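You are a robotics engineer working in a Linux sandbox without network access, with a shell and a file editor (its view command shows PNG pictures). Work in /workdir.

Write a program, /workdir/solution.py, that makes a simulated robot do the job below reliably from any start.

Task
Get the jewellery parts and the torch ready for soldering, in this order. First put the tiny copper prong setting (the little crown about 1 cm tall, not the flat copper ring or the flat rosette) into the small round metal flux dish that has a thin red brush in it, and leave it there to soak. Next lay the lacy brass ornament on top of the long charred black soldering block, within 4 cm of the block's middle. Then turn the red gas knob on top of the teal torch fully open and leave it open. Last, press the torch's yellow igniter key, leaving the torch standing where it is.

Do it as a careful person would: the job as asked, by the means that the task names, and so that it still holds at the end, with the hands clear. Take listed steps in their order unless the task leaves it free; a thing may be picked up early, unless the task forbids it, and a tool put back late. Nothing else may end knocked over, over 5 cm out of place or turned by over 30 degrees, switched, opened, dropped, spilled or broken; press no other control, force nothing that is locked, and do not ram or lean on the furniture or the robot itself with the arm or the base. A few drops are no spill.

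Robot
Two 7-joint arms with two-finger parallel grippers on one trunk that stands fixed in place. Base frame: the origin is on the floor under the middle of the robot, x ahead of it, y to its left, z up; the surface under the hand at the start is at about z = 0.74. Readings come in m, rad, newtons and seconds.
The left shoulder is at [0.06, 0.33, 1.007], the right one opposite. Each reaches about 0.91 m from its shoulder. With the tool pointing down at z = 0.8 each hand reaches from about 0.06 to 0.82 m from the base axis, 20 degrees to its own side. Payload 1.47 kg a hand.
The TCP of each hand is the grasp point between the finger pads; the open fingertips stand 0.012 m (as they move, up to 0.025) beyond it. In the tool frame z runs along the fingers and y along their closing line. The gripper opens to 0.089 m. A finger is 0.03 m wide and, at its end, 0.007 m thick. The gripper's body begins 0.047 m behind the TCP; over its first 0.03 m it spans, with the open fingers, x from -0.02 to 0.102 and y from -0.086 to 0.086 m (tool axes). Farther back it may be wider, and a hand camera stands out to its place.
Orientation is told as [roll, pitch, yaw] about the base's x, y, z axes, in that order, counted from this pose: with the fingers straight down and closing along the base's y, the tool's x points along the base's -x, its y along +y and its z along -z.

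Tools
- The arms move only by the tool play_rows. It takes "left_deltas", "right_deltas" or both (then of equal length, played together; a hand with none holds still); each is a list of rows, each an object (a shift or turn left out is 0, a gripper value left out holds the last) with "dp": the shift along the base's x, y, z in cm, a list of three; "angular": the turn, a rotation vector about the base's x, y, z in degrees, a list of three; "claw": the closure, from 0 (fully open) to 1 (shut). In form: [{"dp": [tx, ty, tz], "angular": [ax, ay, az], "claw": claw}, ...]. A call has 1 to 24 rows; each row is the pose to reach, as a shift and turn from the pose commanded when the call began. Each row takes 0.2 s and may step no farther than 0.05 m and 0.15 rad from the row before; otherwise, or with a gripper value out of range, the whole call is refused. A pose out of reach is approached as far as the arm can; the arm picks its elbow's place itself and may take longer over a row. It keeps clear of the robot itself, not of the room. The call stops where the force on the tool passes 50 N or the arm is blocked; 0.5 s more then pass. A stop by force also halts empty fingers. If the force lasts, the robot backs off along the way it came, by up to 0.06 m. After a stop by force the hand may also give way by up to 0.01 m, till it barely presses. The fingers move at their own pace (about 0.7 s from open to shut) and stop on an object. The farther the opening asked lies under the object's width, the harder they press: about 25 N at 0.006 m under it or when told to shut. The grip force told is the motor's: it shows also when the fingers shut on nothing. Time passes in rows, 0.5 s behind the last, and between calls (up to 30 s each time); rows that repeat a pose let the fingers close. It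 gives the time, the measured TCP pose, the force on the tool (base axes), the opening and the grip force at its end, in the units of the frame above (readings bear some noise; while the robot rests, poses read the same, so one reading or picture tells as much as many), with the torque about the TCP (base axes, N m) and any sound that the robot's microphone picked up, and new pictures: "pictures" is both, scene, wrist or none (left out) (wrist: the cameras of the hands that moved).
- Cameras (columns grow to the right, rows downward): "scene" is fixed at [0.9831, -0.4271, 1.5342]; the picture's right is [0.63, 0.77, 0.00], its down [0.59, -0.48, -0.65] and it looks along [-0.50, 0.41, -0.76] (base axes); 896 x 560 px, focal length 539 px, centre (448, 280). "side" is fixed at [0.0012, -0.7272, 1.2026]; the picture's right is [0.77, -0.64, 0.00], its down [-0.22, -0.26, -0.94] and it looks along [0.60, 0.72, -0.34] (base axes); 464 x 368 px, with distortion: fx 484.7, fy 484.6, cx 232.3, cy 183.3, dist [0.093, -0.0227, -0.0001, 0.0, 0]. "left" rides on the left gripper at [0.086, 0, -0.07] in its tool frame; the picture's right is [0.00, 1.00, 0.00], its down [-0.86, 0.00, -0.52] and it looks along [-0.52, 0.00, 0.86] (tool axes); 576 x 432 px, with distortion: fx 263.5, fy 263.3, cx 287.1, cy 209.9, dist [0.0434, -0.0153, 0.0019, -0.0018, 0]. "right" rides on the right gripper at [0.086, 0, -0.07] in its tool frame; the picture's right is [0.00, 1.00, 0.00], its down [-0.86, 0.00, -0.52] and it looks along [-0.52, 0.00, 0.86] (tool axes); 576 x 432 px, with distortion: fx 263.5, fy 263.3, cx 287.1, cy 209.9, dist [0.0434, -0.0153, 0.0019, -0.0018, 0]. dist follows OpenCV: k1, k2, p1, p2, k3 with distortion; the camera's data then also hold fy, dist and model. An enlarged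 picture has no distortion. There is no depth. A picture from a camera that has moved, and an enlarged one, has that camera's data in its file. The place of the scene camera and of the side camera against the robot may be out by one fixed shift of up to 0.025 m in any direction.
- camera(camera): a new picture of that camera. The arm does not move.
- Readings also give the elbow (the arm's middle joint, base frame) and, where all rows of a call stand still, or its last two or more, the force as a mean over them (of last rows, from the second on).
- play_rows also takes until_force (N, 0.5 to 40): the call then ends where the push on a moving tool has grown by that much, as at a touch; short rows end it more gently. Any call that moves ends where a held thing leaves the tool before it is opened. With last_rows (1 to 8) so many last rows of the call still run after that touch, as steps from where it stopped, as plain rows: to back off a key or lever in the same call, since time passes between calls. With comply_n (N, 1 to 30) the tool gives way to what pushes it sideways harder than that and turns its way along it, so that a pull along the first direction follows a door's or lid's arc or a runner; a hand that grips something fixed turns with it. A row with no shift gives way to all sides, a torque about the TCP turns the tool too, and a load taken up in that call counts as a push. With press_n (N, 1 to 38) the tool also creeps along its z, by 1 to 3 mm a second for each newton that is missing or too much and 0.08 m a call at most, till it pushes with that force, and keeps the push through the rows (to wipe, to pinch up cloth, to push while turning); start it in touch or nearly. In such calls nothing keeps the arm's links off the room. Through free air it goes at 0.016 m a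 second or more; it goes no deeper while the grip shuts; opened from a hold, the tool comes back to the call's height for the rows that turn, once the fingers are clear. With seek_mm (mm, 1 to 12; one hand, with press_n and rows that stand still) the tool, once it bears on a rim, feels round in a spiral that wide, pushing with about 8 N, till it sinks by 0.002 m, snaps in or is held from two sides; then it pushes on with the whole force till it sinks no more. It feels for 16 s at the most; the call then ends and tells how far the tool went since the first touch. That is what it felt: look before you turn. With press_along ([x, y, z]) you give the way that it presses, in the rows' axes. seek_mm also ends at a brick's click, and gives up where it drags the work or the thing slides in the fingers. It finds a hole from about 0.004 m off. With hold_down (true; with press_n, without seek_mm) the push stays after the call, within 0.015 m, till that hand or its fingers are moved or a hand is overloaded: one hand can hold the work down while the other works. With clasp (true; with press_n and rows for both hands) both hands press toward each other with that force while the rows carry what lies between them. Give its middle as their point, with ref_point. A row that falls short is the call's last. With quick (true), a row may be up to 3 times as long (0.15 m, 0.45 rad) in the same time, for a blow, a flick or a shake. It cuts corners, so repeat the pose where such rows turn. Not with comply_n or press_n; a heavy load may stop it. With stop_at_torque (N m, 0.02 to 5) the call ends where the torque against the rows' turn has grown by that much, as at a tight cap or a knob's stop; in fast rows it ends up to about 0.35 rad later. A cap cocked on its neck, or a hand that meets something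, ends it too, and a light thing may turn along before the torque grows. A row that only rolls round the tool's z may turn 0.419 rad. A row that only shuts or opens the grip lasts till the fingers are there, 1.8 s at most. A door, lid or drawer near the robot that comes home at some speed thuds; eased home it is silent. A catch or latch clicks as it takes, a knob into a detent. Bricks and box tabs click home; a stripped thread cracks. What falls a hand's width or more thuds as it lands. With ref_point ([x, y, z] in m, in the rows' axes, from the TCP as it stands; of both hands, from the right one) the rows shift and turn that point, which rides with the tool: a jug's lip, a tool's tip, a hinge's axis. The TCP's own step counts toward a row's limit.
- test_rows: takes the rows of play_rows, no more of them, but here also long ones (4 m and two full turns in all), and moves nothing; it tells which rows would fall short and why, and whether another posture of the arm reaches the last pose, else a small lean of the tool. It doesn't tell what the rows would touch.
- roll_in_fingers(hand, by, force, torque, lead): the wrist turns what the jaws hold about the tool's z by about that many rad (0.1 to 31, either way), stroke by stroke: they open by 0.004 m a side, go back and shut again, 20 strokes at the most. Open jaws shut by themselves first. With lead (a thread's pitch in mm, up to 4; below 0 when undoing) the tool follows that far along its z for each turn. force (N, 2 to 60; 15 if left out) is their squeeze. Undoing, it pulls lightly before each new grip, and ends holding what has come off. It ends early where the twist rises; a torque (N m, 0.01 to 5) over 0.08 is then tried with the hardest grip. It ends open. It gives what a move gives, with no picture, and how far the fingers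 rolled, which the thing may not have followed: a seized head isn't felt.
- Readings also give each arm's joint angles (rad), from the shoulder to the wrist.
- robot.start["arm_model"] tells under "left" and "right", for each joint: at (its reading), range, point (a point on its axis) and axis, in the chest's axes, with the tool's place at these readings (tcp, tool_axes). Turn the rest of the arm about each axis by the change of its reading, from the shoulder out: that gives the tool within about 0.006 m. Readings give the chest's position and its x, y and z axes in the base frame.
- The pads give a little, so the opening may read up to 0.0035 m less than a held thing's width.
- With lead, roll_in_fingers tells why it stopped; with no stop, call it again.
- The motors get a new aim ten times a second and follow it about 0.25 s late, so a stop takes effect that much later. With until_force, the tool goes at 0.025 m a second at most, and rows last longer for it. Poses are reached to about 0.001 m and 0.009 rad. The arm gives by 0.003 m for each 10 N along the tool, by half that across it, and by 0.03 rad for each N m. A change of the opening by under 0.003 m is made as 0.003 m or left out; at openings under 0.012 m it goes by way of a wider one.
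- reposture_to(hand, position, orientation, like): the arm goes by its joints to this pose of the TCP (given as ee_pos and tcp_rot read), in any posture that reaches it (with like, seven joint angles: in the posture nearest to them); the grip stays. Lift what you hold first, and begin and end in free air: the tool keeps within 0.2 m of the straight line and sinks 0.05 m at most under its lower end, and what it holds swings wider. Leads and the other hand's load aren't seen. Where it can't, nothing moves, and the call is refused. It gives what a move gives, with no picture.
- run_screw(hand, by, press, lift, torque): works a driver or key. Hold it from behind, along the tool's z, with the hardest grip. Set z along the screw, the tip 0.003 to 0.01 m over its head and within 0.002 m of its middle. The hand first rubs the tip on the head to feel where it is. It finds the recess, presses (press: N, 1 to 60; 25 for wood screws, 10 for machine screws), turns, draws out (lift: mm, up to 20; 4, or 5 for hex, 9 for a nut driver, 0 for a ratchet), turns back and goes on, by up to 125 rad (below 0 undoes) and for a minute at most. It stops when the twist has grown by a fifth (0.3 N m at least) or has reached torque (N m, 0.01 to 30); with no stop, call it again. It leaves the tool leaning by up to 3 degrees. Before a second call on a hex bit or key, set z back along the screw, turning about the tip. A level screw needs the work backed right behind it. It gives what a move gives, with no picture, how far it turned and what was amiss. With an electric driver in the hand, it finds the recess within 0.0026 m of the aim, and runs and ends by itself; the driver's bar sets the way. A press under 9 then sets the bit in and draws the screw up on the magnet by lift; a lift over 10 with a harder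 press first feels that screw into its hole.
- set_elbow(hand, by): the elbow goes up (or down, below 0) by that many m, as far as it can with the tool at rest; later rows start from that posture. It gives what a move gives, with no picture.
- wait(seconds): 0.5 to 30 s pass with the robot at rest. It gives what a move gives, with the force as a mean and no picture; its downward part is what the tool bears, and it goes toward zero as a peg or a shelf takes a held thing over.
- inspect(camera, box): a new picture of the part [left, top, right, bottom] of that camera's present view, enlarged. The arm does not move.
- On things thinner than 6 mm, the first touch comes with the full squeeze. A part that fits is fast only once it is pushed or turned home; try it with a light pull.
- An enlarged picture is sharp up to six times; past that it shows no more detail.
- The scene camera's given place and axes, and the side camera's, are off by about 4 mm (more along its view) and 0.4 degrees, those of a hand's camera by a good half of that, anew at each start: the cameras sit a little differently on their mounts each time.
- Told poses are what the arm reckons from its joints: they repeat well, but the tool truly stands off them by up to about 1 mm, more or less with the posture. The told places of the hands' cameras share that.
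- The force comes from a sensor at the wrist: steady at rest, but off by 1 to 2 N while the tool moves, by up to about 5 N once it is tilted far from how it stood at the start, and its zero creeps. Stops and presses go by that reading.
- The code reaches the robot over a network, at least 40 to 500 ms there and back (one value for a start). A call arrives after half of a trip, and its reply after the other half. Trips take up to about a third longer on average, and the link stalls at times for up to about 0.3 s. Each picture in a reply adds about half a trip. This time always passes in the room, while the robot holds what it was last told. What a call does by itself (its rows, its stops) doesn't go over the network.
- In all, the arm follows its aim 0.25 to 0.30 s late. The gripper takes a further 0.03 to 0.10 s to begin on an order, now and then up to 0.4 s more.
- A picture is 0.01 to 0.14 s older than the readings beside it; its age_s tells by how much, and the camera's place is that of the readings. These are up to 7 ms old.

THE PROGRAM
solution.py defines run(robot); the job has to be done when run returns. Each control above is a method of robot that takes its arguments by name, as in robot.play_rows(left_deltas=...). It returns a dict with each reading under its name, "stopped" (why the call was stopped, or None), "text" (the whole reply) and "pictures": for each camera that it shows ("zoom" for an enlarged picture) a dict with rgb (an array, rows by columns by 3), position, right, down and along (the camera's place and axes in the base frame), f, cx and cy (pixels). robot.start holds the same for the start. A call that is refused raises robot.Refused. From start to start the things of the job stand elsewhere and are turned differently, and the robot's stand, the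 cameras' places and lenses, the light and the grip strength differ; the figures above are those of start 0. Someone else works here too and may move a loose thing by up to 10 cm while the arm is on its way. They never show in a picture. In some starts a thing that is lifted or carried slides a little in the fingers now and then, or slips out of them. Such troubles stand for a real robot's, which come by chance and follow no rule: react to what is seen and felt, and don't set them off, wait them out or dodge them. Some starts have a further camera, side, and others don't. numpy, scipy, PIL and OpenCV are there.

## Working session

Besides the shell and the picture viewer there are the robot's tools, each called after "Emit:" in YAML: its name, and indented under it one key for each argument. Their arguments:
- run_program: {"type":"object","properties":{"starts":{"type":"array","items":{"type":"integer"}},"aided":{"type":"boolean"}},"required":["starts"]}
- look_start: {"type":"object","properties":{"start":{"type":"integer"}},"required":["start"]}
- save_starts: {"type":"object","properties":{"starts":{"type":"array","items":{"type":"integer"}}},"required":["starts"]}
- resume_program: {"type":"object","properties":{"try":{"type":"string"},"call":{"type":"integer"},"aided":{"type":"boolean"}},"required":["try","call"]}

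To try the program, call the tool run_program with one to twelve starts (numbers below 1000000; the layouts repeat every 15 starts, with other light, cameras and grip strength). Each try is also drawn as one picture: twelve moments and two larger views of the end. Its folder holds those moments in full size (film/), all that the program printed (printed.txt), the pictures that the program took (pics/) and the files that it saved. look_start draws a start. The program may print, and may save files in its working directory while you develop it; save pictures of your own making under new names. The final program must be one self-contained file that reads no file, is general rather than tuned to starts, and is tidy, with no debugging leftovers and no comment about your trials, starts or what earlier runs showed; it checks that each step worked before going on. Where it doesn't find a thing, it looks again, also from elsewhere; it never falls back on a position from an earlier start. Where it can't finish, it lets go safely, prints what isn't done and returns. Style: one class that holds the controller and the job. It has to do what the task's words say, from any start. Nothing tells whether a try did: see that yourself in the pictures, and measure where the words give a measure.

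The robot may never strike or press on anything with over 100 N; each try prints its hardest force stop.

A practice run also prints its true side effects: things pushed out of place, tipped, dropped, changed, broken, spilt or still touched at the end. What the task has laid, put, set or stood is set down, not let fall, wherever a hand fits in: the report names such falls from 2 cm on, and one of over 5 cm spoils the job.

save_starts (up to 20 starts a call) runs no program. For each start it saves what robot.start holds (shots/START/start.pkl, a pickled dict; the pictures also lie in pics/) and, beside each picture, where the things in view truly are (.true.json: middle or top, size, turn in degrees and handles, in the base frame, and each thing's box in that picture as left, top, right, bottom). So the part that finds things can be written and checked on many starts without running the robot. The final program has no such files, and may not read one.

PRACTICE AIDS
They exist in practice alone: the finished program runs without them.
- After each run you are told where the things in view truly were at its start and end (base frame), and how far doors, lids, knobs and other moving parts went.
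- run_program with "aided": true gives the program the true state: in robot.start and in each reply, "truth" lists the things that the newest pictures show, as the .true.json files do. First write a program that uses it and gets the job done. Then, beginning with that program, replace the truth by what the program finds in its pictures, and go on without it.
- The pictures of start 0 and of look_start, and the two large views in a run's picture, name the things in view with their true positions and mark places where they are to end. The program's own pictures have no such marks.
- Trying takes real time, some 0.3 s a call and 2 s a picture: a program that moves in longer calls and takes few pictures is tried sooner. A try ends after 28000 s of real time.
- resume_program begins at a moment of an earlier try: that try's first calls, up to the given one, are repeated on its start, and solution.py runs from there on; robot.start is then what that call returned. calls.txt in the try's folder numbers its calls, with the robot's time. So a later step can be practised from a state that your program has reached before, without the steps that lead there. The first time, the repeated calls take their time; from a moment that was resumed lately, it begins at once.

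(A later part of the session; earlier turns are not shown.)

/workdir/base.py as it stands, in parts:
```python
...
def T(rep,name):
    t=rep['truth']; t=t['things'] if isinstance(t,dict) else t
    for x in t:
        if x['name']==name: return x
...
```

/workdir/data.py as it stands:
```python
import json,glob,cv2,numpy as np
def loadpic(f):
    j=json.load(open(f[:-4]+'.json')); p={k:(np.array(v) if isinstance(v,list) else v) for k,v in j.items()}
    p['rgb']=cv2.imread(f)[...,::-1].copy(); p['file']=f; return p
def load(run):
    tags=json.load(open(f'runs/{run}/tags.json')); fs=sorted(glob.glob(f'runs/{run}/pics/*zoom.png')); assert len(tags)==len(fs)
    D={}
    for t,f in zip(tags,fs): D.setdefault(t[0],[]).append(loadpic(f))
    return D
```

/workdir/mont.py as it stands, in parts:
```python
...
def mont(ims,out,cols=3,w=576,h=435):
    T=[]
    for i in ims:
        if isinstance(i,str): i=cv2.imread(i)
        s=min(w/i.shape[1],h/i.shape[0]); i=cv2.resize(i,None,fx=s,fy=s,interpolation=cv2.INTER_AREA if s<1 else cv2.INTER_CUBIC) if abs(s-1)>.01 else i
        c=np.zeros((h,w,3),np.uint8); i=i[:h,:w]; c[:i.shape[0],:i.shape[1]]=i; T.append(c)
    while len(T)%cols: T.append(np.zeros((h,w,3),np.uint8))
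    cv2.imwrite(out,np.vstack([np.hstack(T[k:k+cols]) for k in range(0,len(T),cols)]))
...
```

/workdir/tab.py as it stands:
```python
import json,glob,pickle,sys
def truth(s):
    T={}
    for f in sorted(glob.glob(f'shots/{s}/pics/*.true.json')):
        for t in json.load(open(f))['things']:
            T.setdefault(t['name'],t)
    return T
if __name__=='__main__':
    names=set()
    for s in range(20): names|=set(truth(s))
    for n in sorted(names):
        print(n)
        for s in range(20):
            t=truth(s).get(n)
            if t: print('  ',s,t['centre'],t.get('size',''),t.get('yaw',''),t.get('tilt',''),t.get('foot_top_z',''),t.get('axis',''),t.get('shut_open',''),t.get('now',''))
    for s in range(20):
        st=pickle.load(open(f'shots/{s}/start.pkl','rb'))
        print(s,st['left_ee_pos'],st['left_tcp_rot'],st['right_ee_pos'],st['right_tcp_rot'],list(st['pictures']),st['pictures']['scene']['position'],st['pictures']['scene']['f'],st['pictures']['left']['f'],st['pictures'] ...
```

View /workdir/v/a.png

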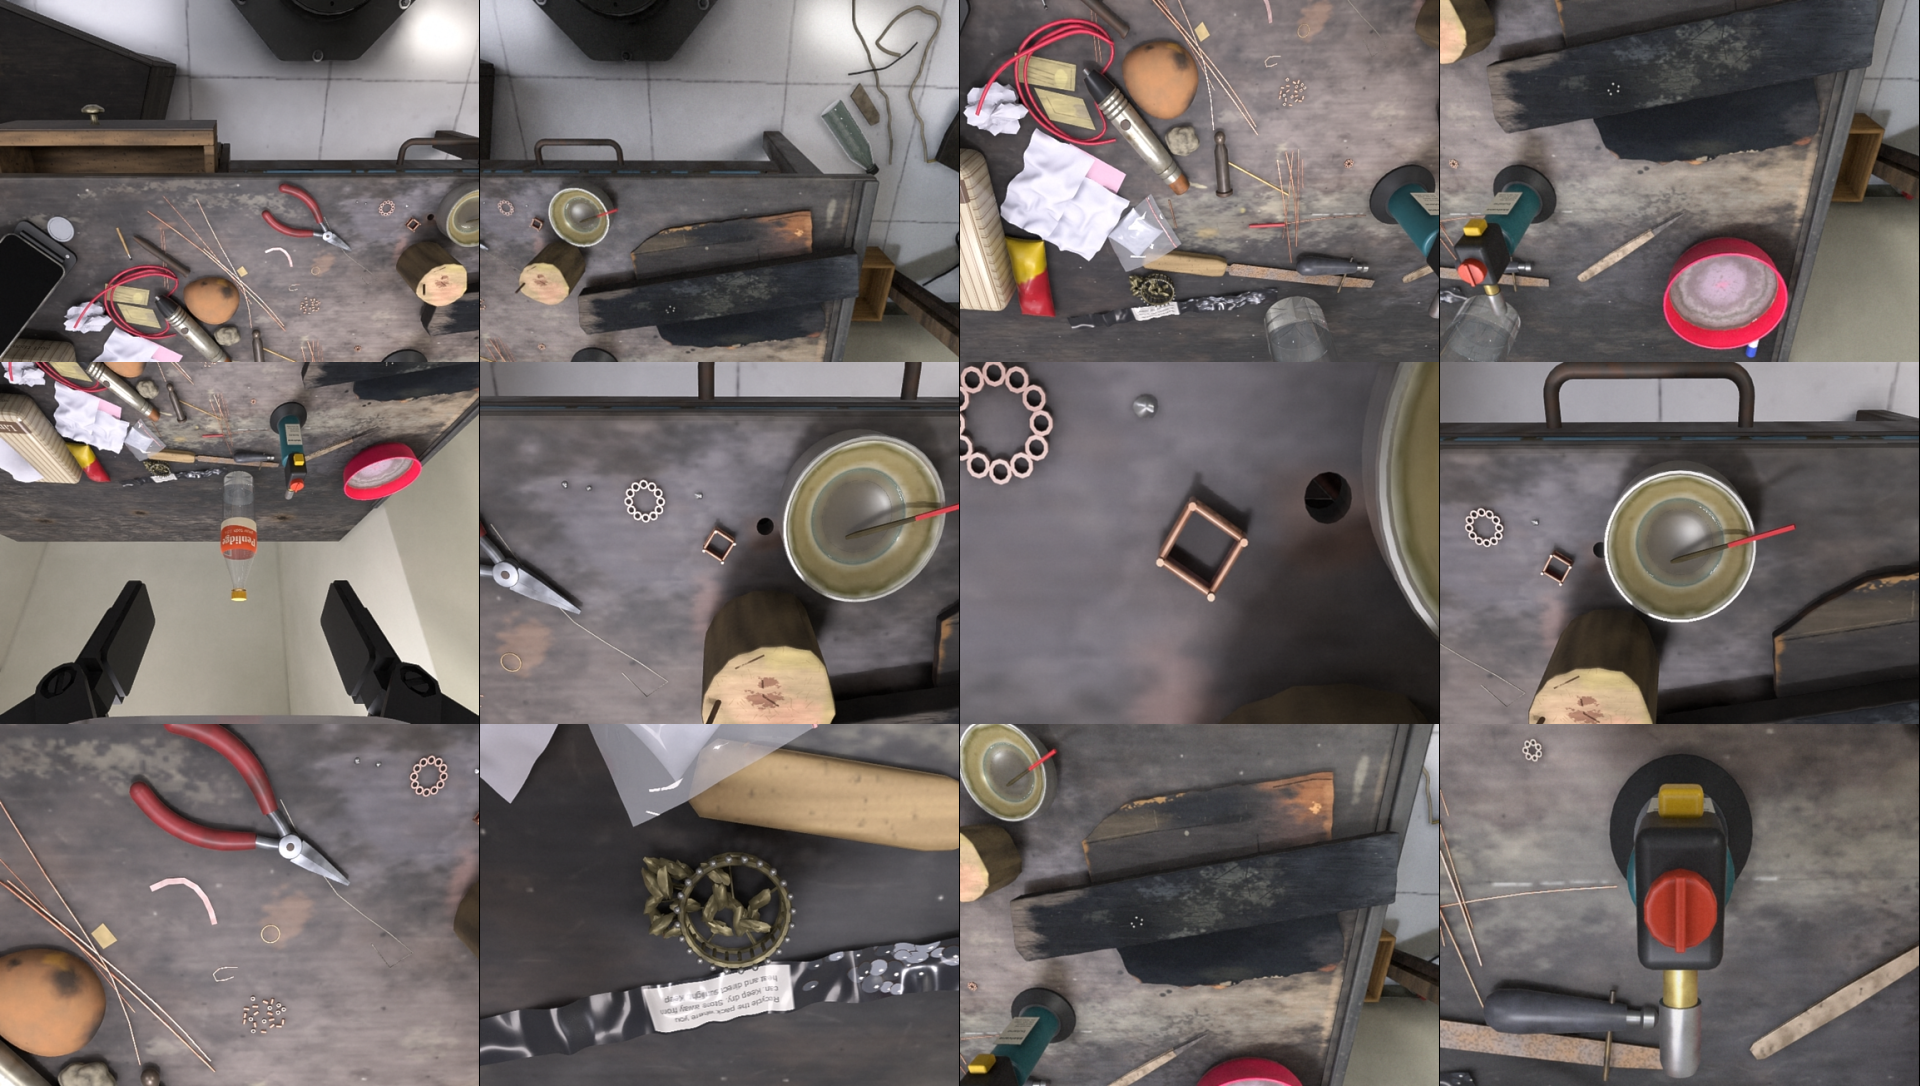

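```bash
cd /workdir; cat > vis.py <<'E'
import numpy as np, cv2, itertools
from scipy.spatial.transform import Rotation as Rot
from scipy.optimize import least_squares
def mk(p,fix=np.zeros(6)):
    A=np.array([p['right'],p['down'],p['along']]); U,_,V=np.linalg.svd(A); A=U@V
    K=np.array([[p['f'],0,p['cx']-.5],[0,p['f'],p['cy']-.5],[0,0,1]])
    return fixed(dict(rgb=p['rgb'],at=np.array(p['position']),axes=A,K=K),fix)
def fixed(v,fix):
    return dict(v,at=v['at']+fix[:3]@v['axes'],axes=Rot.from_rotvec(fix[3:]).as_matrix()@v['axes'])
def project(v,P):
    q=(np.asarray(P)-v['at'])@(v['K']@v['axes']).T
    return q[...,:2]/q[...,2:]
def rays(v,uv):
    uv=np.asarray(uv,float)
    return np.concatenate([uv,np.ones_like(uv[...,:1])],-1)@np.linalg.inv(v['K']@v['axes']).T
def ground(v,uv,z):
    r=rays(v,uv); return v['at']+r*((z-v['at'][2])/r[...,2])[...,None]
def grid(c,half,res):
    a=np.arange(-round(half/res),round(half/res)+1)*res
    return np.stack([*np.meshgrid(c[0]+a,c[1]+a,indexing='ij'),np.full((len(a),)*2,c[2])],-1)
def sample(v,P,img=None,border=cv2.BORDER_CONSTANT):
    uv=project(v,P).astype(np.float32)
    return cv2.remap(v['rgb'] if img is None else img,uv[...,0],uv[...,1],cv2.INTER_LINEAR,borderMode=border)
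def calibrate(views,c):
    G=grid(c,0.13,0.0005)
    tops=[cv2.cvtColor(sample(v,G),cv2.COLOR_RGB2GRAY) for v in views]
    sift=cv2.SIFT_create(contrastThreshold=0.015)
    feats=[sift.detectAndCompute(t,cv2.erode((t>0).astype(np.uint8),np.ones((15,15)))) for t in tops]
    pairs=[]
    for i,j in itertools.combinations(range(len(views)),2):
        m=cv2.BFMatcher(crossCheck=True).match(feats[i][1],feats[j][1])
        a=np.array([feats[i][0][x.queryIdx].pt for x in m]); b=np.array([feats[j][0][x.trainIdx].pt for x in m])
        k=np.linalg.norm(a-b,axis=1)<40
        P=[np.column_stack([G[0,0,:2]+x[k,::-1]*0.0005,np.full(k.sum(),c[2])]) for x in(a,b)]
        pairs.append((i,j,project(views[i],P[0]),project(views[j],P[1])))
    def gaps(fix):
        V=[fixed(v,fix) for v in views]; out=[]
        for i,j,a,b in pairs:
            n=np.cross(rays(V[i],a),rays(V[j],b)); out.append(n@(V[j]['at']-V[i]['at'])/np.linalg.norm(n,axis=1))
        return np.concatenate(out)
    sig=np.array([.003]*3+[.005]*3); fix=np.zeros(6)
    for s in(.002,.0003):
        r=least_squares(lambda x:np.concatenate([gaps(x)/s,0.7*x/sig]),fix,loss='cauchy',x_scale=sig); fix=r.x
    g=gaps(fix)
    V=[fixed(v,fix) for v in views]; Z=[]
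    for i,j,a,b in pairs:
        ra,rb=rays(V[i],a),rays(V[j],b); n=np.cross(ra,rb); t=(np.cross(V[j]['at']-V[i]['at'],rb)*n).sum(1)/(n*n).sum(1)
        Z.append(V[i]['at'][2]+t*ra[:,2])
    Z=np.concatenate(Z)[abs(g)<.0004]
    cov=np.linalg.inv(r.jac.T@r.jac)
    return fix,(len(g),(abs(g)<.0004).sum(),np.median(abs(g)),np.median(abs(gaps(np.zeros(6)))),np.percentile(Z,[10,25,50]).round(4),np.sqrt(np.diag(cov)).round(4))
E
cat > t1.py <<'E'
from data import *; from vis import *
np.set_printoptions(precision=4,suppress=True,linewidth=200)
for r in ['008_start0','008_start4','008_start13']:
    D=load(r)
    V=[mk(p) for p in D['calright']]
    print(r,*calibrate(V,[0.45,-0.12,0.74]))
    print(r,*calibrate(V[:3],[0.45,-0.12,0.74]))
    print(r,*calibrate(V[1:],[0.45,-0.12,0.74]))
E
python3 t1.py
```

```text
008_start0 [-0.0012 -0.0089  0.0417  0.0058  0.0004 -0.0064] (1662, np.int64(1426), np.float64(0.00010541062576610675), np.float64(0.0020993328161896152), array([0.7397, 0.7401, 0.7404]), array([0.0002, 0.0007, 0.0024, 0.0006, 0.0013, 0.0027]))
008_start0 [ 0.0008 -0.0757  0.3137  0.175  -0.0005 -0.0001] (808, np.int64(808), np.float64(1.7468193830987667e-05), np.float64(0.0024796256813344178), array([0.7464, 0.7465, 0.7479]), array([0.    , 0.0001, 0.0007, 0.0241, 0.0072, 0.0071]))
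008_start0 [-0.002  -0.013   0.0581  0.0055 -0.0048  0.0018] (893, np.int64(788), np.float64(8.726451499124176e-05), np.float64(0.0021489038857905192), array([0.74  , 0.7402, 0.7405]), array([0.0003, 0.0012, 0.0043, 0.0014, 0.0022, 0.0045]))
008_start4 [-0.0027 -0.0037  0.0106 -0.0023 -0.0127  0.0197] (1518, np.int64(1262), np.float64(0.00013868026883102734), np.float64(0.0009475246642277442), array([0.7394, 0.7398, 0.7401]), array([0.0003, 0.0006, 0.0023, 0.0007, 0.0018, 0.0037]))
008_start4 [ 0.0008 -0.085   0.3283  0.1485 -0.0018 -0.0006] (741, np.int64(718), np.float64(5.5067969799202166e-05), np.float64(0.0010338774525485118), array([0.7262, 0.7265, 0.7307]), array([0.    , 0.0001, 0.0011, 0.0146, 0.0077, 0.0072]))
008_start4 [-0.0006 -0.0046  0.0132 -0.0012 -0.001  -0.0019] (750, np.int64(639), np.float64(8.865498081847401e-05), np.float64(0.0010419375960524536), array([0.7399, 0.7402, 0.7404]), array([0.0003, 0.0007, 0.0024, 0.0013, 0.0021, 0.0044]))
008_start13 [ 0.0021 -0.0767  0.3132  0.1528  0.8169 -1.8022] (1358, np.int64(870), np.float64(0.00017256736093666458), np.float64(0.002183159019244423), array([0.736 , 0.739 , 0.7416]), array([0.0002, 0.0004, 0.0007, 0.0121, 0.0234, 0.058 ]))
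008_start13 [-0.0001 -0.0778  0.319   0.0665  0.2677  0.2956] (717, np.int64(717), np.float64(7.233388503808813e-05), np.float64(0.0023258601683208207), array([0.7409, 0.7412, 0.7447]), array([0.0002, 0.0004, 0.0011, 0.0404, 0.0312, 0.0848]))
008_start13 [ 0.0026 -0.0799  0.322  -0.1349  0.1397 -0.0025] (669, np.int64(560), np.float64(0.00015199937235069863), np.float64(0.002807443350359548), array([0.7095, 0.7108, 0.7349]), array([0.0003, 0.0009, 0.0021, 0.0086, 0.0227, 0.0085]))
```

```bash
cd /workdir; python3 - <<'E'
s=open('vis.py').read()
a=s.index("    sig=np.array"); b=s.index("    g=gaps(fix)")
s=s[:a]+'''    sig=np.array([.002]*3+[.003]*3); fix=np.zeros(6)
    for s in(.004,.001,.0005,.0003,.0003):
        w=1/(1+(gaps(fix)/s)**2); w=np.sqrt(w/w.sum()*NEFF)/.0003
        r=least_squares(lambda x:np.concatenate([gaps(x)*w,x/sig]),fix,x_scale=sig); fix=r.x
'''+s[b:]
s=s.replace("out.append(n@(V[j]['at']-V[i]['at'])/np.linalg.norm(n,axis=1))","base=V[j]['at']-V[i]['at']; out.append(n@base/np.linalg.norm(n,axis=1)*np.linalg.norm(views[j]['at']-views[i]['at'])/np.linalg.norm(base))")
s=s.replace("def mk(","NEFF=30\ndef mk(")
open('vis.py','w').write(s)
E
python3 t1.py
```

```text
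008_start0 [-0.0016  0.0023  0.001   0.003  -0.0016 -0.0013] (1662, np.int64(1353), np.float64(0.0001857255417223879), np.float64(0.0020993328161896152), array([0.7385, 0.739 , 0.7397]), array([0.0006, 0.0008, 0.0019, 0.002 , 0.0019, 0.0027]))
008_start0 [-0.0012  0.0021  0.0005  0.0035 -0.0006 -0.0005] (808, np.int64(681), np.float64(0.00012767530038301333), np.float64(0.0024796256813344178), array([0.7374, 0.7384, 0.7392]), array([0.0006, 0.0008, 0.0019, 0.0019, 0.002 , 0.0027]))
008_start0 [-0.0018  0.0026  0.0012  0.0024 -0.0021 -0.0024] (893, np.int64(736), np.float64(0.0002081985947647206), np.float64(0.0021489038857905192), array([0.7396, 0.7399, 0.7403]), array([0.0005, 0.0009, 0.0019, 0.0023, 0.0018, 0.0027]))
008_start4 [-0.0007 -0.0014 -0.0002 -0.0012 -0.0012 -0.0003] (1518, np.int64(1239), np.float64(0.00016161162761905325), np.float64(0.0009475246642277442), array([0.7398, 0.7401, 0.7405]), array([0.0006, 0.0008, 0.0019, 0.0021, 0.0019, 0.0028]))
008_start4 [-0.0004 -0.0017 -0.0004 -0.0006  0.      0.0001] (741, np.int64(624), np.float64(0.00010212856696774013), np.float64(0.0010338774525485118), array([0.7395, 0.7398, 0.7403]), array([0.0006, 0.0008, 0.0019, 0.0019, 0.0021, 0.0028]))
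008_start4 [-0.0004 -0.0016 -0.     -0.0007 -0.0008 -0.0003] (750, np.int64(642), np.float64(0.00010965132344892766), np.float64(0.0010419375960524536), array([0.7399, 0.7403, 0.7406]), array([0.0005, 0.0009, 0.0019, 0.0023, 0.0018, 0.0028]))
008_start13 [-0.0006  0.0025  0.0005  0.0044  0.0006 -0.0001] (1358, np.int64(792), np.float64(0.0003045405660500933), np.float64(0.002183159019244423), array([0.738 , 0.7388, 0.74  ]), array([0.0006, 0.0008, 0.0019, 0.002 , 0.002 , 0.0027]))
008_start13 [-0.0006  0.0024  0.0006  0.0041  0.0007  0.0002] (717, np.int64(481), np.float64(0.00022938714198626154), np.float64(0.0023258601683208207), array([0.7378, 0.7388, 0.74  ]), array([0.0006, 0.0008, 0.0019, 0.0019, 0.0021, 0.0027]))
008_start13 [-0.0008  0.003   0.      0.0039  0.     -0.0011] (669, np.int64(395), np.float64(0.00029728508114677127), np.float64(0.002807443350359548), array([0.7394, 0.7401, 0.7411]), array([0.0006, 0.0009, 0.0019, 0.0022, 0.002 , 0.0028]))
```

```bash
cd /workdir; cat >> vis.py <<'E'
def shrink(v,k):
    rgb=cv2.resize(v['rgb'],None,fx=k,fy=k,interpolation=cv2.INTER_AREA)
    return dict(v,rgb=rgb,K=np.array([[k,0,(k-1)/2],[0,k,(k-1)/2],[0,0,1]])@v['K'])
def detail(rgb):
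    a=np.log(rgb.astype(np.float32)+12)
    g=a.mean(2); f=np.dstack([g,1.5*(a[...,0]-a[...,2])/2])
    f=cv2.GaussianBlur(f,(0,0),0.6)
    f=f-cv2.GaussianBlur(f,(0,0),3)
    return f/np.sqrt(cv2.GaussianBlur((f*f).sum(2),(0,0),3)+0.02**2)[...,None]
def stereo(views,top,scale=0.5,floor=0.0,P1=0.12,P2=1.6):
    V=[shrink(v,scale) for v in views]; ref=V[0]; h,w=ref['rgb'].shape[:2]
    F=[detail(v['rgb']) for v in V]
    base=max(np.linalg.norm(v['at']-ref['at']) for v in V)
    zc=ref['at'][2]; step=1/(ref['K'][0,0]*base)
    inv=np.arange(1/(zc-floor),1/(zc-top),step)
    C=np.empty((h,w,len(inv)),np.float32)
    back=np.linalg.inv(ref['K']@ref['axes'])
    for k,q in enumerate(inv):
        cs=[]
        for v,f in zip(V[1:],F[1:]):
            H=v['K']@v['axes']@(np.eye(3)-np.outer(ref['at']-v['at'],[0,0,q]))@back
            g=cv2.warpPerspective(f,H,(w,h),flags=cv2.INTER_LINEAR|cv2.WARP_INVERSE_MAP,borderValue=(np.nan,)*2)
            d=np.abs(g-F[0]); d=np.minimum(d[...,0]+d[...,1],1.5)
            cs.append(cv2.blur(np.nan_to_num(d,nan=0.8),(3,3)))
        cs=np.array(cs); C[...,k]=(cs.sum(0)-0.7*cs.max(0))/(len(cs)-0.7)
    S=np.zeros_like(C)
    for c,s in((C,S),(C[::-1],S[::-1]),(C.swapaxes(0,1),S.swapaxes(0,1)),(C.swapaxes(0,1)[::-1],S.swapaxes(0,1)[::-1])):
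        L=np.zeros_like(c[0])
        for i in range(len(c)):
            L-=L.min(1,keepdims=True); M=np.minimum(L,P2)
            M[:,1:]=np.minimum(M[:,1:],L[:,:-1]+P1); M[:,:-1]=np.minimum(M[:,:-1],L[:,1:]+P1)
            L=M+c[i]; s[i]+=L
    k=S.argmin(2).clip(1,len(inv)-2)[...,None]
    Cb=cv2.blur(C,(5,5)) if C.shape[2]<=512 else C
    a,b,c=[np.take_along_axis(Cb,k+d,2)[...,0] for d in(-1,0,1)]
    kk=k[...,0]+np.clip((a-c)/(2*np.maximum(np.maximum(a,c)-b,0.02)),-.7,.7)
    z=zc-1/(inv[0]+kk*step)
    best=np.take_along_axis(S,k,2)[...,0]
    rival=np.where(abs(np.arange(len(inv))-k)>3,S,np.inf).min(2)
    uv=np.stack(np.meshgrid(np.arange(w),np.arange(h)),-1)
    return ground(ref,uv,z),ref['rgb'],b,rival-best,k[...,0]
E
cat > t2.py <<'E'
from data import *; from vis import *; from mont import *
import time,sys
r=sys.argv[1]
D=load(r); fix=calibrate([mk(p) for p in D['calright']],[0.45,-0.12,0.74])[0]
ims=[]
for tag,top,hm in[('nearright',.93,.1),('farright',.93,.1),('setting',.86,.03),('dish',.86,.05),('ornament',.83,.03),('block',.93,.05)]:
    V=[mk(p,fix if tag not in('block','torch','nearleft') else np.zeros(6)) for p in D[tag]]
    t=time.time(); P,rgb,cost,marg,k=stereo(V,top); print(tag,time.time()-t,np.median(P[...,2]))
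    im=cv2.applyColorMap(np.clip((P[...,2]-0.74+hm*.15)/hm/1.15*255,0,255).astype(np.uint8),cv2.COLORMAP_TURBO)
    m=im.copy(); m[(marg<1.5)|(cost>0.6)]=0
    ims+=[rgb[...,::-1],im,m]
mont(ims,'v/a.png',6,320,240)
E
python3 t2.py 008_start4
```

```text
nearright 0.19912481307983398 0.7344620705022487
farright 0.19562721252441406 0.739893935165894
setting 0.3477356433868408 0.7399407992101363
dish 0.30175232887268066 0.7392059855107529
ornament 0.3412821292877197 0.7419618480189586
block 0.2559628486633301 0.739221746538993
```

View /workdir/v/a.png

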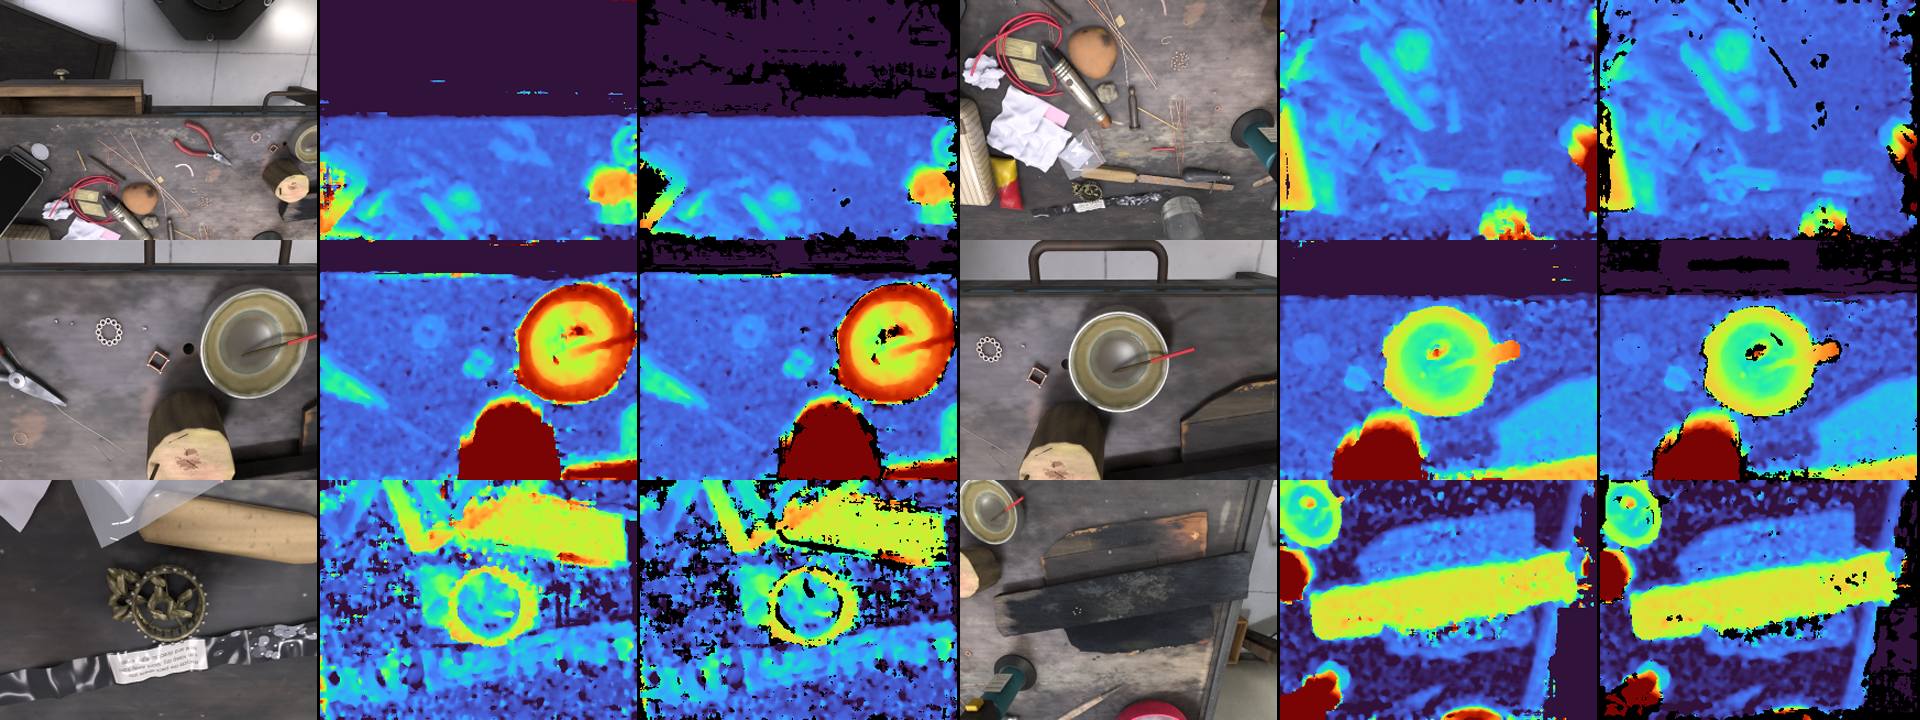

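```bash
cd /workdir; cat >> vis.py <<'E'
def tones(rgb):
    a=np.log(rgb.astype(np.float32)+15)
    return np.dstack([a.mean(2),CW*(a[...,0]-(a[...,1]+a[...,2])/2)])
CW=2.0
def draw_setting(turn,ray,res,n,ground_rgb):
    corner=np.array([[1,1],[-1,1],[-1,-1],[1,-1]])*0.0046
    at=lambda k,z:np.array([*corner[k%4],z-0.0045])
    parts=[]
    for k in range(4):
        parts.append(([at(k,.001),at(k+1,.001),at(k+1,.006),at(k,.006)],(62,26,28),0))
        parts+=[([at(k,z),at(k+1,z)],c,.0007) for z,c in((.0008,(140,92,75)),(.006,(195,130,105)))]
        parts+=[([at(k,0),at(k,.0085)],(150,95,75),.0007),([at(k,.009)]*2,(240,195,170),.0008)]
    big=np.empty((3*n,3*n,3),np.uint8); big[:]=(110,105,105)
    parts=[(np.array(p)@turn.T,c,r) for p,c,r in parts]
    for p,c,r in sorted(parts,key=lambda t:-(t[0].mean(0)@ray-t[2]*3)):
        q=p[:,:2]-p[:,2:]*ray[:2]/ray[2]
        q=np.round((q[:,::-1]*3/res+(3*n-1)/2)*16).astype(np.int32)
        if r: cv2.line(big,tuple(q[0]),tuple(q[1]),c,max(1,round(6*r/res)),cv2.LINE_8,4)
        else: cv2.fillConvexPoly(big,q,c,cv2.LINE_8,4)
    return cv2.resize(big,(n,n),interpolation=cv2.INTER_AREA)
UP=[(0,y) for y in range(0,90,10)]
FALLEN=[(90,y) for y in range(0,360,15)]+[(180,y) for y in range(0,90,15)]
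def match_setting(views,foot,poses=UP,reach=0.006,res=0.0004,dbg=False):
    c=np.array(foot)+[0,0,0.0048]; G=grid(c,0.0088+reach,res); n=2*round(0.0088/res)+1
    crops=[tones(sample(v,G,border=cv2.BORDER_REPLICATE)) for v in views]
    best=(-1,)
    for tilt,yaw in poses:
        turn=Rot.from_euler('xz',[tilt,yaw],degrees=True).as_matrix(); s=0; Ts=[]
        for v,crop in zip(views,crops):
            ray=c-v['at']; d=np.linalg.norm(ray)
            t=draw_setting(turn,ray/d,res,n,None); Ts.append(t)
            t=cv2.GaussianBlur(t,(0,0),max(0.5,0.8*d/v['K'][0,0]/res))
            s=s+cv2.matchTemplate(crop,tones(t),cv2.TM_CCOEFF_NORMED)/len(views)
        i,j=np.unravel_index(s.argmax(),s.shape)
        if s[i,j]>best[0]: best=(float(s[i,j]),G[i+n//2,j+n//2],tilt,yaw)+((sample(views[0],G)[i:i+n,j:j+n],Ts[0]) if dbg else ())
    return best
def copper_spots(v,P,count):
    t=tones(v['rgb'])[...,1]; px=np.median(np.linalg.norm(P-v['at'],axis=2))/v['K'][0,0]
    d=cv2.GaussianBlur(t,(0,0),0.003/px)-cv2.GaussianBlur(t,(0,0),0.008/px)
    k=int(0.012/px)|1
    i,j=np.nonzero((d==cv2.dilate(d,np.ones((k,k))))&(d>0.02))
    o=np.argsort(-d[i,j])[:count]
    return np.column_stack([j[o],i[o]]),d[i,j][o]
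E
cat > t3.py <<'E'
from data import *; from vis import *; from mont import *
from tab import truth
import time,sys
ims=[]
for r in ['008_start0','008_start4','008_start13']:
  D=load(r); fix=calibrate([mk(p) for p in D['calright']],[0.45,-0.12,0.74])[0]
  tr=truth(int(r.split('start')[1])%15)['copper prong setting']; S=np.array(tr['centre'])
  for tag in['nearright','farright','setting','settingzoom']:
    V=[mk(p,fix) for p in D[tag]]
    h,w=V[0]['rgb'].shape[:2]; P=ground(V[0],np.stack(np.meshgrid(np.arange(w),np.arange(h)),-1),0.744)
    t=time.time(); uv,d=copper_spots(V[0],P,60); out=[]
    for n,(u,v) in enumerate(uv):
        f=P[v,u].copy(); f[2]=0.74
        m=match_setting(V[:2],f,UP,dbg=True); out.append((m,n,d[n]))
    out.sort(key=lambda x:-x[0][0])
    print(r,tag,'%.1fs'%(time.time()-t),[(round(m[0],2),n,round(float(d),2),round(1000*np.linalg.norm((m[1]-S)[:2]),1)) for m,n,d in out[:4]],out[0][0][3],tr['yaw']%90)
    ims+=[np.hstack([m[4],m[5]])[...,::-1] for m,_,_ in out[:2]]
mont(ims,'v/a.png',8,200,100)
E
python3 t3.py | sed 's/np.float64//g'
```

```text
008_start0 nearright 2.3s [(0.59, 24, 0.19, (1.7)), (0.52, 15, 0.43, (280.5)), (0.48, 10, 0.48, (267.6)), (0.47, 31, 0.16, (186.3))] 10 5.0
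008_start0 farright 2.0s [(0.56, 0, 0.84, (530.8)), (0.52, 15, 0.49, (532.6)), (0.5, 13, 0.5, (223.9)), (0.49, 6, 0.59, (551.0))] 10 5.0
008_start0 setting 1.6s [(0.6, 11, 0.17, (1.3)), (0.59, 12, 0.16, (1.4)), (0.39, 0, 0.6, (41.9)), (0.39, 1, 0.6, (67.6))] 10 5.0
008_start0 settingzoom 0.2s [(0.48, 4, 0.12, (1.0)), (0.48, 5, 0.11, (1.5)), (0.31, 2, 0.44, (44.0)), (0.27, 3, 0.42, (39.1))] 10 5.0
008_start4 nearright 2.2s [(0.67, 22, 0.28, (1.7)), (0.51, 17, 0.43, (372.8)), (0.49, 9, 0.48, (362.1)), (0.47, 28, 0.18, (185.9))] 60 57.0
008_start4 farright 2.1s [(0.56, 0, 0.85, (573.3)), (0.51, 15, 0.48, (583.1)), (0.49, 9, 0.57, (598.5)), (0.49, 7, 0.59, (320.3))] 10 57.0
008_start4 setting 1.6s [(0.58, 4, 0.18, (0.6)), (0.37, 0, 0.44, (91.9)), (0.35, 21, 0.09, (119.6)), (0.31, 19, 0.09, (102.0))] 60 57.0
008_start4 settingzoom 0.2s [(0.46, 3, 0.14, (0.2)), (0.22, 2, 0.15, (33.2)), (0.19, 4, 0.13, (40.3)), (0.17, 0, 0.17, (44.1))] 60 57.0
008_start13 nearright 2.2s [(0.48, 3, 0.64, (228.0)), (0.48, 8, 0.55, (284.8)), (0.47, 14, 0.49, (162.9)), (0.46, 50, 0.18, (242.7))] 30 22.0
008_start13 farright 2.3s [(0.56, 2, 0.73, (457.5)), (0.53, 0, 0.84, (432.5)), (0.45, 20, 0.47, (435.6)), (0.44, 10, 0.55, (411.3))] 0 22.0
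008_start13 setting 1.4s [(0.61, 5, 0.12, (1.8)), (0.59, 11, 0.11, (1.5)), (0.34, 29, 0.05, (63.8)), (0.33, 16, 0.09, (65.5))] 20 22.0
008_start13 settingzoom 0.2s [(0.53, 0, 0.11, (1.6)), (0.51, 1, 0.1, (1.6)), (0.2, 2, 0.08, (28.2)), (0.18, 3, 0.06, (22.4))] 20 22.0
```

View /workdir/v/a.png

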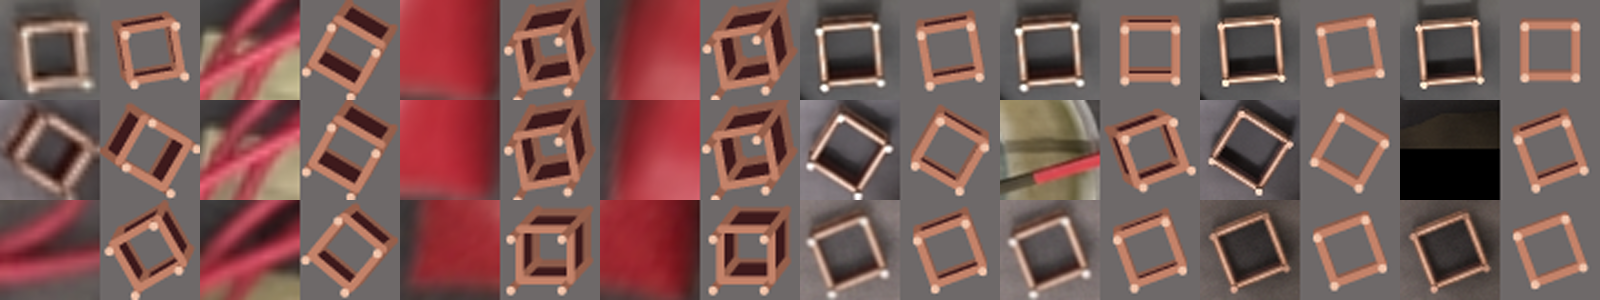

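```bash
cd /workdir; python3 - <<'E'
s=open('vis.py').read()
a=s.index("def tones"); b=s.index("UP=[")
s=s[:a]+'''Q=dict(cw=2.0,half=.005,rail=.00055,post=.0006,tip=.0007,z0=.0007,z1=.006,z2=.009,floor=60,wall=50,wr=25,low=130,top=185,postc=130,tipc=225,sat=1.0,hp=0.003,blur=0.8,win=0.0088)
def tones(rgb):
    a=np.log(rgb.astype(np.float32)+15)
    return np.dstack([a.mean(2),Q['cw']*(a[...,0]-(a[...,1]+a[...,2])/2)])
def hp(t,res): return t-cv2.GaussianBlur(t,(0,0),Q['hp']/res)
def draw_setting(turn,ray,res,n,ground_rgb):
    corner=np.array([[1,1],[-1,1],[-1,-1],[1,-1]])*Q['half']
    at=lambda k,z:np.array([*corner[k%4],z-0.0045])
    cu=lambda v:(v*(1+.2*Q['sat']),v*(1-.1*Q['sat']),v*(1-.25*Q['sat']))
    parts=[]
    for k in range(4):
        parts.append(([at(k,Q['z0']),at(k+1,Q['z0']),at(k+1,Q['z1']),at(k,Q['z1'])],(Q['wall'],Q['wr'],Q['wr']),0))
        parts+=[([at(k,z),at(k+1,z)],cu(c),Q['rail']) for z,c in((Q['z0'],Q['low']),(Q['z1'],Q['top']))]
        parts+=[([at(k,0),at(k,Q['z2']-.0005)],cu(Q['postc']),Q['post']),([at(k,Q['z2'])]*2,cu(Q['tipc']),Q['tip'])]
    big=np.empty((3*n,3*n,3),np.uint8); big[:]=(100,95,95)
    parts=[(np.array(p)@turn.T,c,r) for p,c,r in parts]
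    parts.sort(key=lambda t:-(t[0].mean(0)@ray-t[2]*3))
    parts.insert(0,(np.array([at(k,0) for k in range(4)])@Rot.from_euler('z',np.arctan2(turn[1,0],turn[0,0])).as_matrix().T,(Q['floor'],Q['floor']*.95,Q['floor']*.95),0))
    for p,c,r in parts:
        q=p[:,:2]-p[:,2:]*ray[:2]/ray[2]
        q=np.round((q[:,::-1]*3/res+(3*n-1)/2)*16).astype(np.int32)
        if r: cv2.line(big,tuple(q[0]),tuple(q[1]),c,max(1,round(6*r/res)),cv2.LINE_8,4)
        else: cv2.fillConvexPoly(big,q,c,cv2.LINE_8,4)
    return cv2.resize(big,(n,n),interpolation=cv2.INTER_AREA)
'''+s[b:]
s=s.replace("crops=[tones(sample(v,G,border=cv2.BORDER_REPLICATE)) for v in views]","crops=[hp(tones(sample(v,G,border=cv2.BORDER_REPLICATE)),res) for v in views]")
s=s.replace("tones(t),cv2.TM","hp(tones(t),res),cv2.TM").replace("0.8*d/v","Q['blur']*d/v")
open('vis.py','w').write(s)
E
cat > t4.py <<'E'
from data import *; from vis import *; from mont import *
from tab import truth
import time,sys,pickle
cases=[]
for r in ['008_start0','008_start4','008_start13']:
  D=load(r); fix=calibrate([mk(p) for p in D['calright']],[0.45,-0.12,0.74])[0]
  tr=truth(int(r.split('start')[1])%15)['copper prong setting']; S=np.array(tr['centre']); S[2]=.74
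  for tag in['nearright','setting','settingzoom','dish','farright','nearleft']:
    for p in D[tag][:2]:
      v=mk(p,fix); uv=project(v,S)
      if 20<uv[0]<556 and 20<uv[1]<415: cases.append((v,S,tr['yaw']))
for f,S,y in[('runs/002_start0/pics/004_zoom.png',[.363,-.105,.74],-175),('runs/007_start5/pics/005_zoom.png',[.488,-.084,.74],51)]:
    cases+=[(mk(loadpic(f)),np.array(S),y)]*3
def ev(dbg=False): return [match_setting([v],S,[(0,y)],res=0.0003,dbg=dbg) for v,S,y in cases]
f=lambda:np.mean([m[0] for m in ev()])
best=f(); print(len(cases),best)
for it in range(3):
  for k in Q:
    if k in('cw','hp','win'): continue
    for m in ((1.03,1/1.03) if k in('half','z1','z2') else (1.2,1/1.2)):
      while True:
        o=Q[k]; Q[k]=o*m; n=f()
        if n>best+1e-4: best=n
        else: Q[k]=o; break
  print(best,{k:round(v,5) for k,v in Q.items()})
M=ev(True); print([round(m[0],2) for m in M])
mont([np.hstack([m[4],m[5]])[...,::-1] for m in M],'v/a.png',8,200,100)
E
python3 t4.py
```

```text
24 0.7326980282862982
0.8278718069195747 {'cw': 2.0, 'half': 0.005, 'rail': 0.00046, 'post': 0.00042, 'tip': 0.0007, 'z0': 0.00011, 'z1': 0.00637, 'z2': 0.00927, 'floor': 72.0, 'wall': 60.0, 'wr': 20.83333, 'low': 36.28061, 'top': 222.0, 'postc': 52.24408, 'tipc': 270.0, 'sat': 0.83333, 'hp': 0.003, 'blur': 0.8, 'win': 0.0088}
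0.8379975905021032 {'cw': 2.0, 'half': 0.005, 'rail': 0.00046, 'post': 0.0005, 'tip': 0.0007, 'z0': 9e-05, 'z1': 0.00696, 'z2': 0.00983, 'floor': 60.0, 'wall': 50.0, 'wr': 20.83333, 'low': 43.53674, 'top': 222.0, 'postc': 52.24408, 'tipc': 270.0, 'sat': 0.83333, 'hp': 0.003, 'blur': 0.66667, 'win': 0.0088}
0.8389593561490377 {'cw': 2.0, 'half': 0.005, 'rail': 0.00046, 'post': 0.0005, 'tip': 0.0007, 'z0': 9e-05, 'z1': 0.00716, 'z2': 0.01013, 'floor': 60.0, 'wall': 50.0, 'wr': 20.83333, 'low': 43.53674, 'top': 222.0, 'postc': 52.24408, 'tipc': 270.0, 'sat': 0.83333, 'hp': 0.003, 'blur': 0.66667, 'win': 0.0088}
[0.89, 0.87, 0.83, 0.83, 0.79, 0.81, 0.8, 0.79, 0.82, 0.73, 0.85, 0.86, 0.89, 0.89, 0.89, 0.88, 0.89, 0.86, 0.81, 0.81, 0.81, 0.84, 0.84, 0.84]
```

View /workdir/v/a.png

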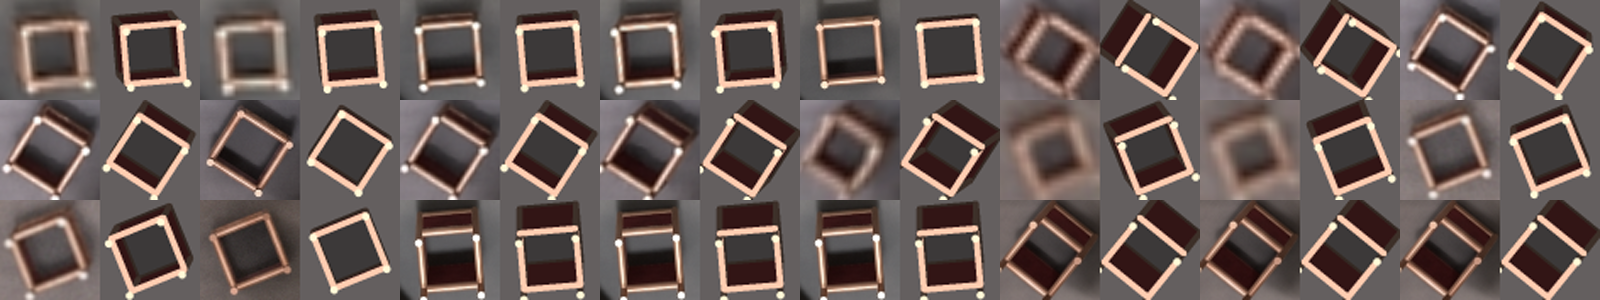

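```bash
cd /workdir; python3 - <<'E'
s=open('vis.py').read()
a=s.index("Q=dict"); b=s.index("def tones")
s=s[:a]+"Q=dict(cw=2.0,half=.005,rail=.00046,post=.0005,tip=.0007,z0=.0005,z1=.0062,z2=.009,floor=60,wall=52,wr=22,low=100,top=205,postc=100,tipc=215,sat=0.9,hp=0.003,blur=0.7,win=0.0088,sh=1.2)\n"+s[b:]
s=s.replace("parts.insert(0,(np.array([at(k,0) for k in range(4)])@","parts.insert(0,(np.array([at(k,0) for k in range(4)])*[Q['sh'],Q['sh'],1]@")
open('vis.py','w').write(s)
E
cat > t3.py <<'E'
from data import *; from vis import *; from mont import *
from tab import truth
import time,sys,pickle
ims=[]
def search(v,poses,res=0.0005):
    out=[]
    for x in np.arange(0.2,0.9,0.06):
        for y in np.arange(-.48,.5,0.06):
            uv=project(v,[x,y,.74])
            if -20<uv[0]<596 and -20<uv[1]<455: out.append(match_setting([v],[x,y,.74],poses,reach=0.03,res=res,dbg=True))
    return sorted(out,key=lambda m:-m[0])
for cw in(1,2,3):
 Q['cw']=cw
 for r in ['008_start0','008_start4','008_start13']:
  D=load(r)
  tr=truth(int(r.split('start')[1])%15)['copper prong setting']; S=np.array(tr['centre'])
  for tag in['nearright','farright','nearleft','setting']:
    v=mk(D[tag][0]); t=time.time(); out=search(v,UP)
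    print(cw,r,tag,'%.1fs'%(time.time()-t),[(round(m[0],2),round(1000*np.linalg.norm((m[1]-S)[:2]))) for m in out[:4]],out[0][3],tr['yaw']%90)
    if cw==2: ims+=[np.hstack([m[4],m[5]])[...,::-1] for m in out[:2]]
mont(ims,'v/a.png',8,200,100)
E
python3 t3.py | sed 's/np.float64//g'
```

```text
1 008_start0 nearright 2.5s [(0.85, 6), (0.54, 307), (0.5, 218), (0.47, 131)] 10 5.0
1 008_start0 farright 2.6s [(0.49, 413), (0.49, 555), (0.47, 410), (0.46, 515)] 40 5.0
1 008_start0 nearleft 2.6s [(0.49, 218), (0.45, 193), (0.45, 345), (0.44, 239)] 20 5.0
1 008_start0 setting 0.5s [(0.71, 5), (0.31, 90), (0.3, 103), (0.3, 119)] 10 5.0
1 008_start4 nearright 2.7s [(0.82, 1), (0.53, 10), (0.46, 223), (0.46, 289)] 60 57.0
1 008_start4 farright 2.9s [(0.51, 410), (0.5, 411), (0.48, 483), (0.47, 642)] 20 57.0
1 008_start4 nearleft 2.5s [(0.81, 4), (0.5, 205), (0.49, 9), (0.48, 194)] 60 57.0
1 008_start4 setting 0.5s [(0.64, 2), (0.38, 11), (0.37, 73), (0.36, 135)] 60 57.0
1 008_start13 nearright 2.7s [(0.86, 6), (0.49, 222), (0.47, 207), (0.46, 196)] 20 22.0
1 008_start13 farright 2.9s [(0.53, 425), (0.51, 604), (0.5, 571), (0.5, 155)] 20 22.0
1 008_start13 nearleft 2.4s [(0.47, 198), (0.46, 156), (0.46, 455), (0.44, 349)] 10 22.0
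1 008_start13 setting 0.4s [(0.81, 4), (0.44, 111), (0.43, 70), (0.42, 92)] 20 22.0
2 008_start0 nearright 2.5s [(0.82, 6), (0.45, 196), (0.43, 307), (0.43, 212)] 10 5.0
2 008_start0 farright 2.3s [(0.45, 414), (0.42, 294), (0.41, 286), (0.4, 315)] 40 5.0
2 008_start0 nearleft 2.2s [(0.43, 345), (0.4, 218), (0.39, 279), (0.38, 441)] 0 5.0
2 008_start0 setting 0.4s [(0.74, 5), (0.29, 72), (0.29, 62), (0.29, 137)] 10 5.0
2 008_start4 nearright 2.5s [(0.81, 1), (0.54, 10), (0.46, 306), (0.43, 94)] 60 57.0
2 008_start4 farright 2.5s [(0.44, 286), (0.4, 475), (0.4, 582), (0.4, 339)] 10 57.0
2 008_start4 nearleft 2.7s [(0.81, 4), (0.51, 9), (0.41, 200), (0.41, 206)] 50 57.0
2 008_start4 setting 0.5s [(0.64, 2), (0.39, 11), (0.35, 73), (0.33, 73)] 60 57.0
2 008_start13 nearright 2.6s [(0.85, 6), (0.48, 196), (0.45, 222), (0.43, 262)] 20 22.0
2 008_start13 farright 2.4s [(0.48, 155), (0.48, 425), (0.44, 394), (0.42, 387)] 10 22.0
2 008_start13 nearleft 2.4s [(0.43, 156), (0.4, 482), (0.38, 62), (0.37, 179)] 20 22.0
2 008_start13 setting 0.4s [(0.82, 4), (0.42, 70), (0.39, 92), (0.38, 112)] 20 22.0
3 008_start0 nearright 2.2s [(0.81, 6), (0.47, 196), (0.45, 149), (0.44, 212)] 10 5.0
3 008_start0 farright 2.3s [(0.44, 287), (0.44, 414), (0.42, 294), (0.41, 545)] 10 5.0
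3 008_start0 nearleft 2.4s [(0.43, 345), (0.4, 535), (0.4, 217), (0.39, 218)] 0 5.0
3 008_start0 setting 0.4s [(0.77, 5), (0.34, 71), (0.33, 74), (0.32, 137)] 10 5.0
3 008_start4 nearright 2.3s [(0.81, 1), (0.54, 10), (0.47, 307), (0.44, 94)] 60 57.0
3 008_start4 farright 2.4s [(0.46, 286), (0.42, 582), (0.42, 124), (0.4, 337)] 10 57.0
3 008_start4 nearleft 2.2s [(0.82, 4), (0.53, 9), (0.42, 402), (0.41, 200)] 50 57.0
3 008_start4 setting 0.3s [(0.65, 2), (0.4, 11), (0.35, 73), (0.33, 73)] 60 57.0
3 008_start13 nearright 2.2s [(0.85, 6), (0.5, 196), (0.46, 263), (0.45, 72)] 20 22.0
3 008_start13 farright 2.3s [(0.51, 451), (0.49, 394), (0.49, 154), (0.45, 429)] 40 22.0
3 008_start13 nearleft 2.1s [(0.46, 482), (0.45, 156), (0.39, 178), (0.39, 297)] 80 22.0
3 008_start13 setting 0.3s [(0.82, 4), (0.42, 70), (0.38, 92), (0.35, 112)] 20 22.0
```

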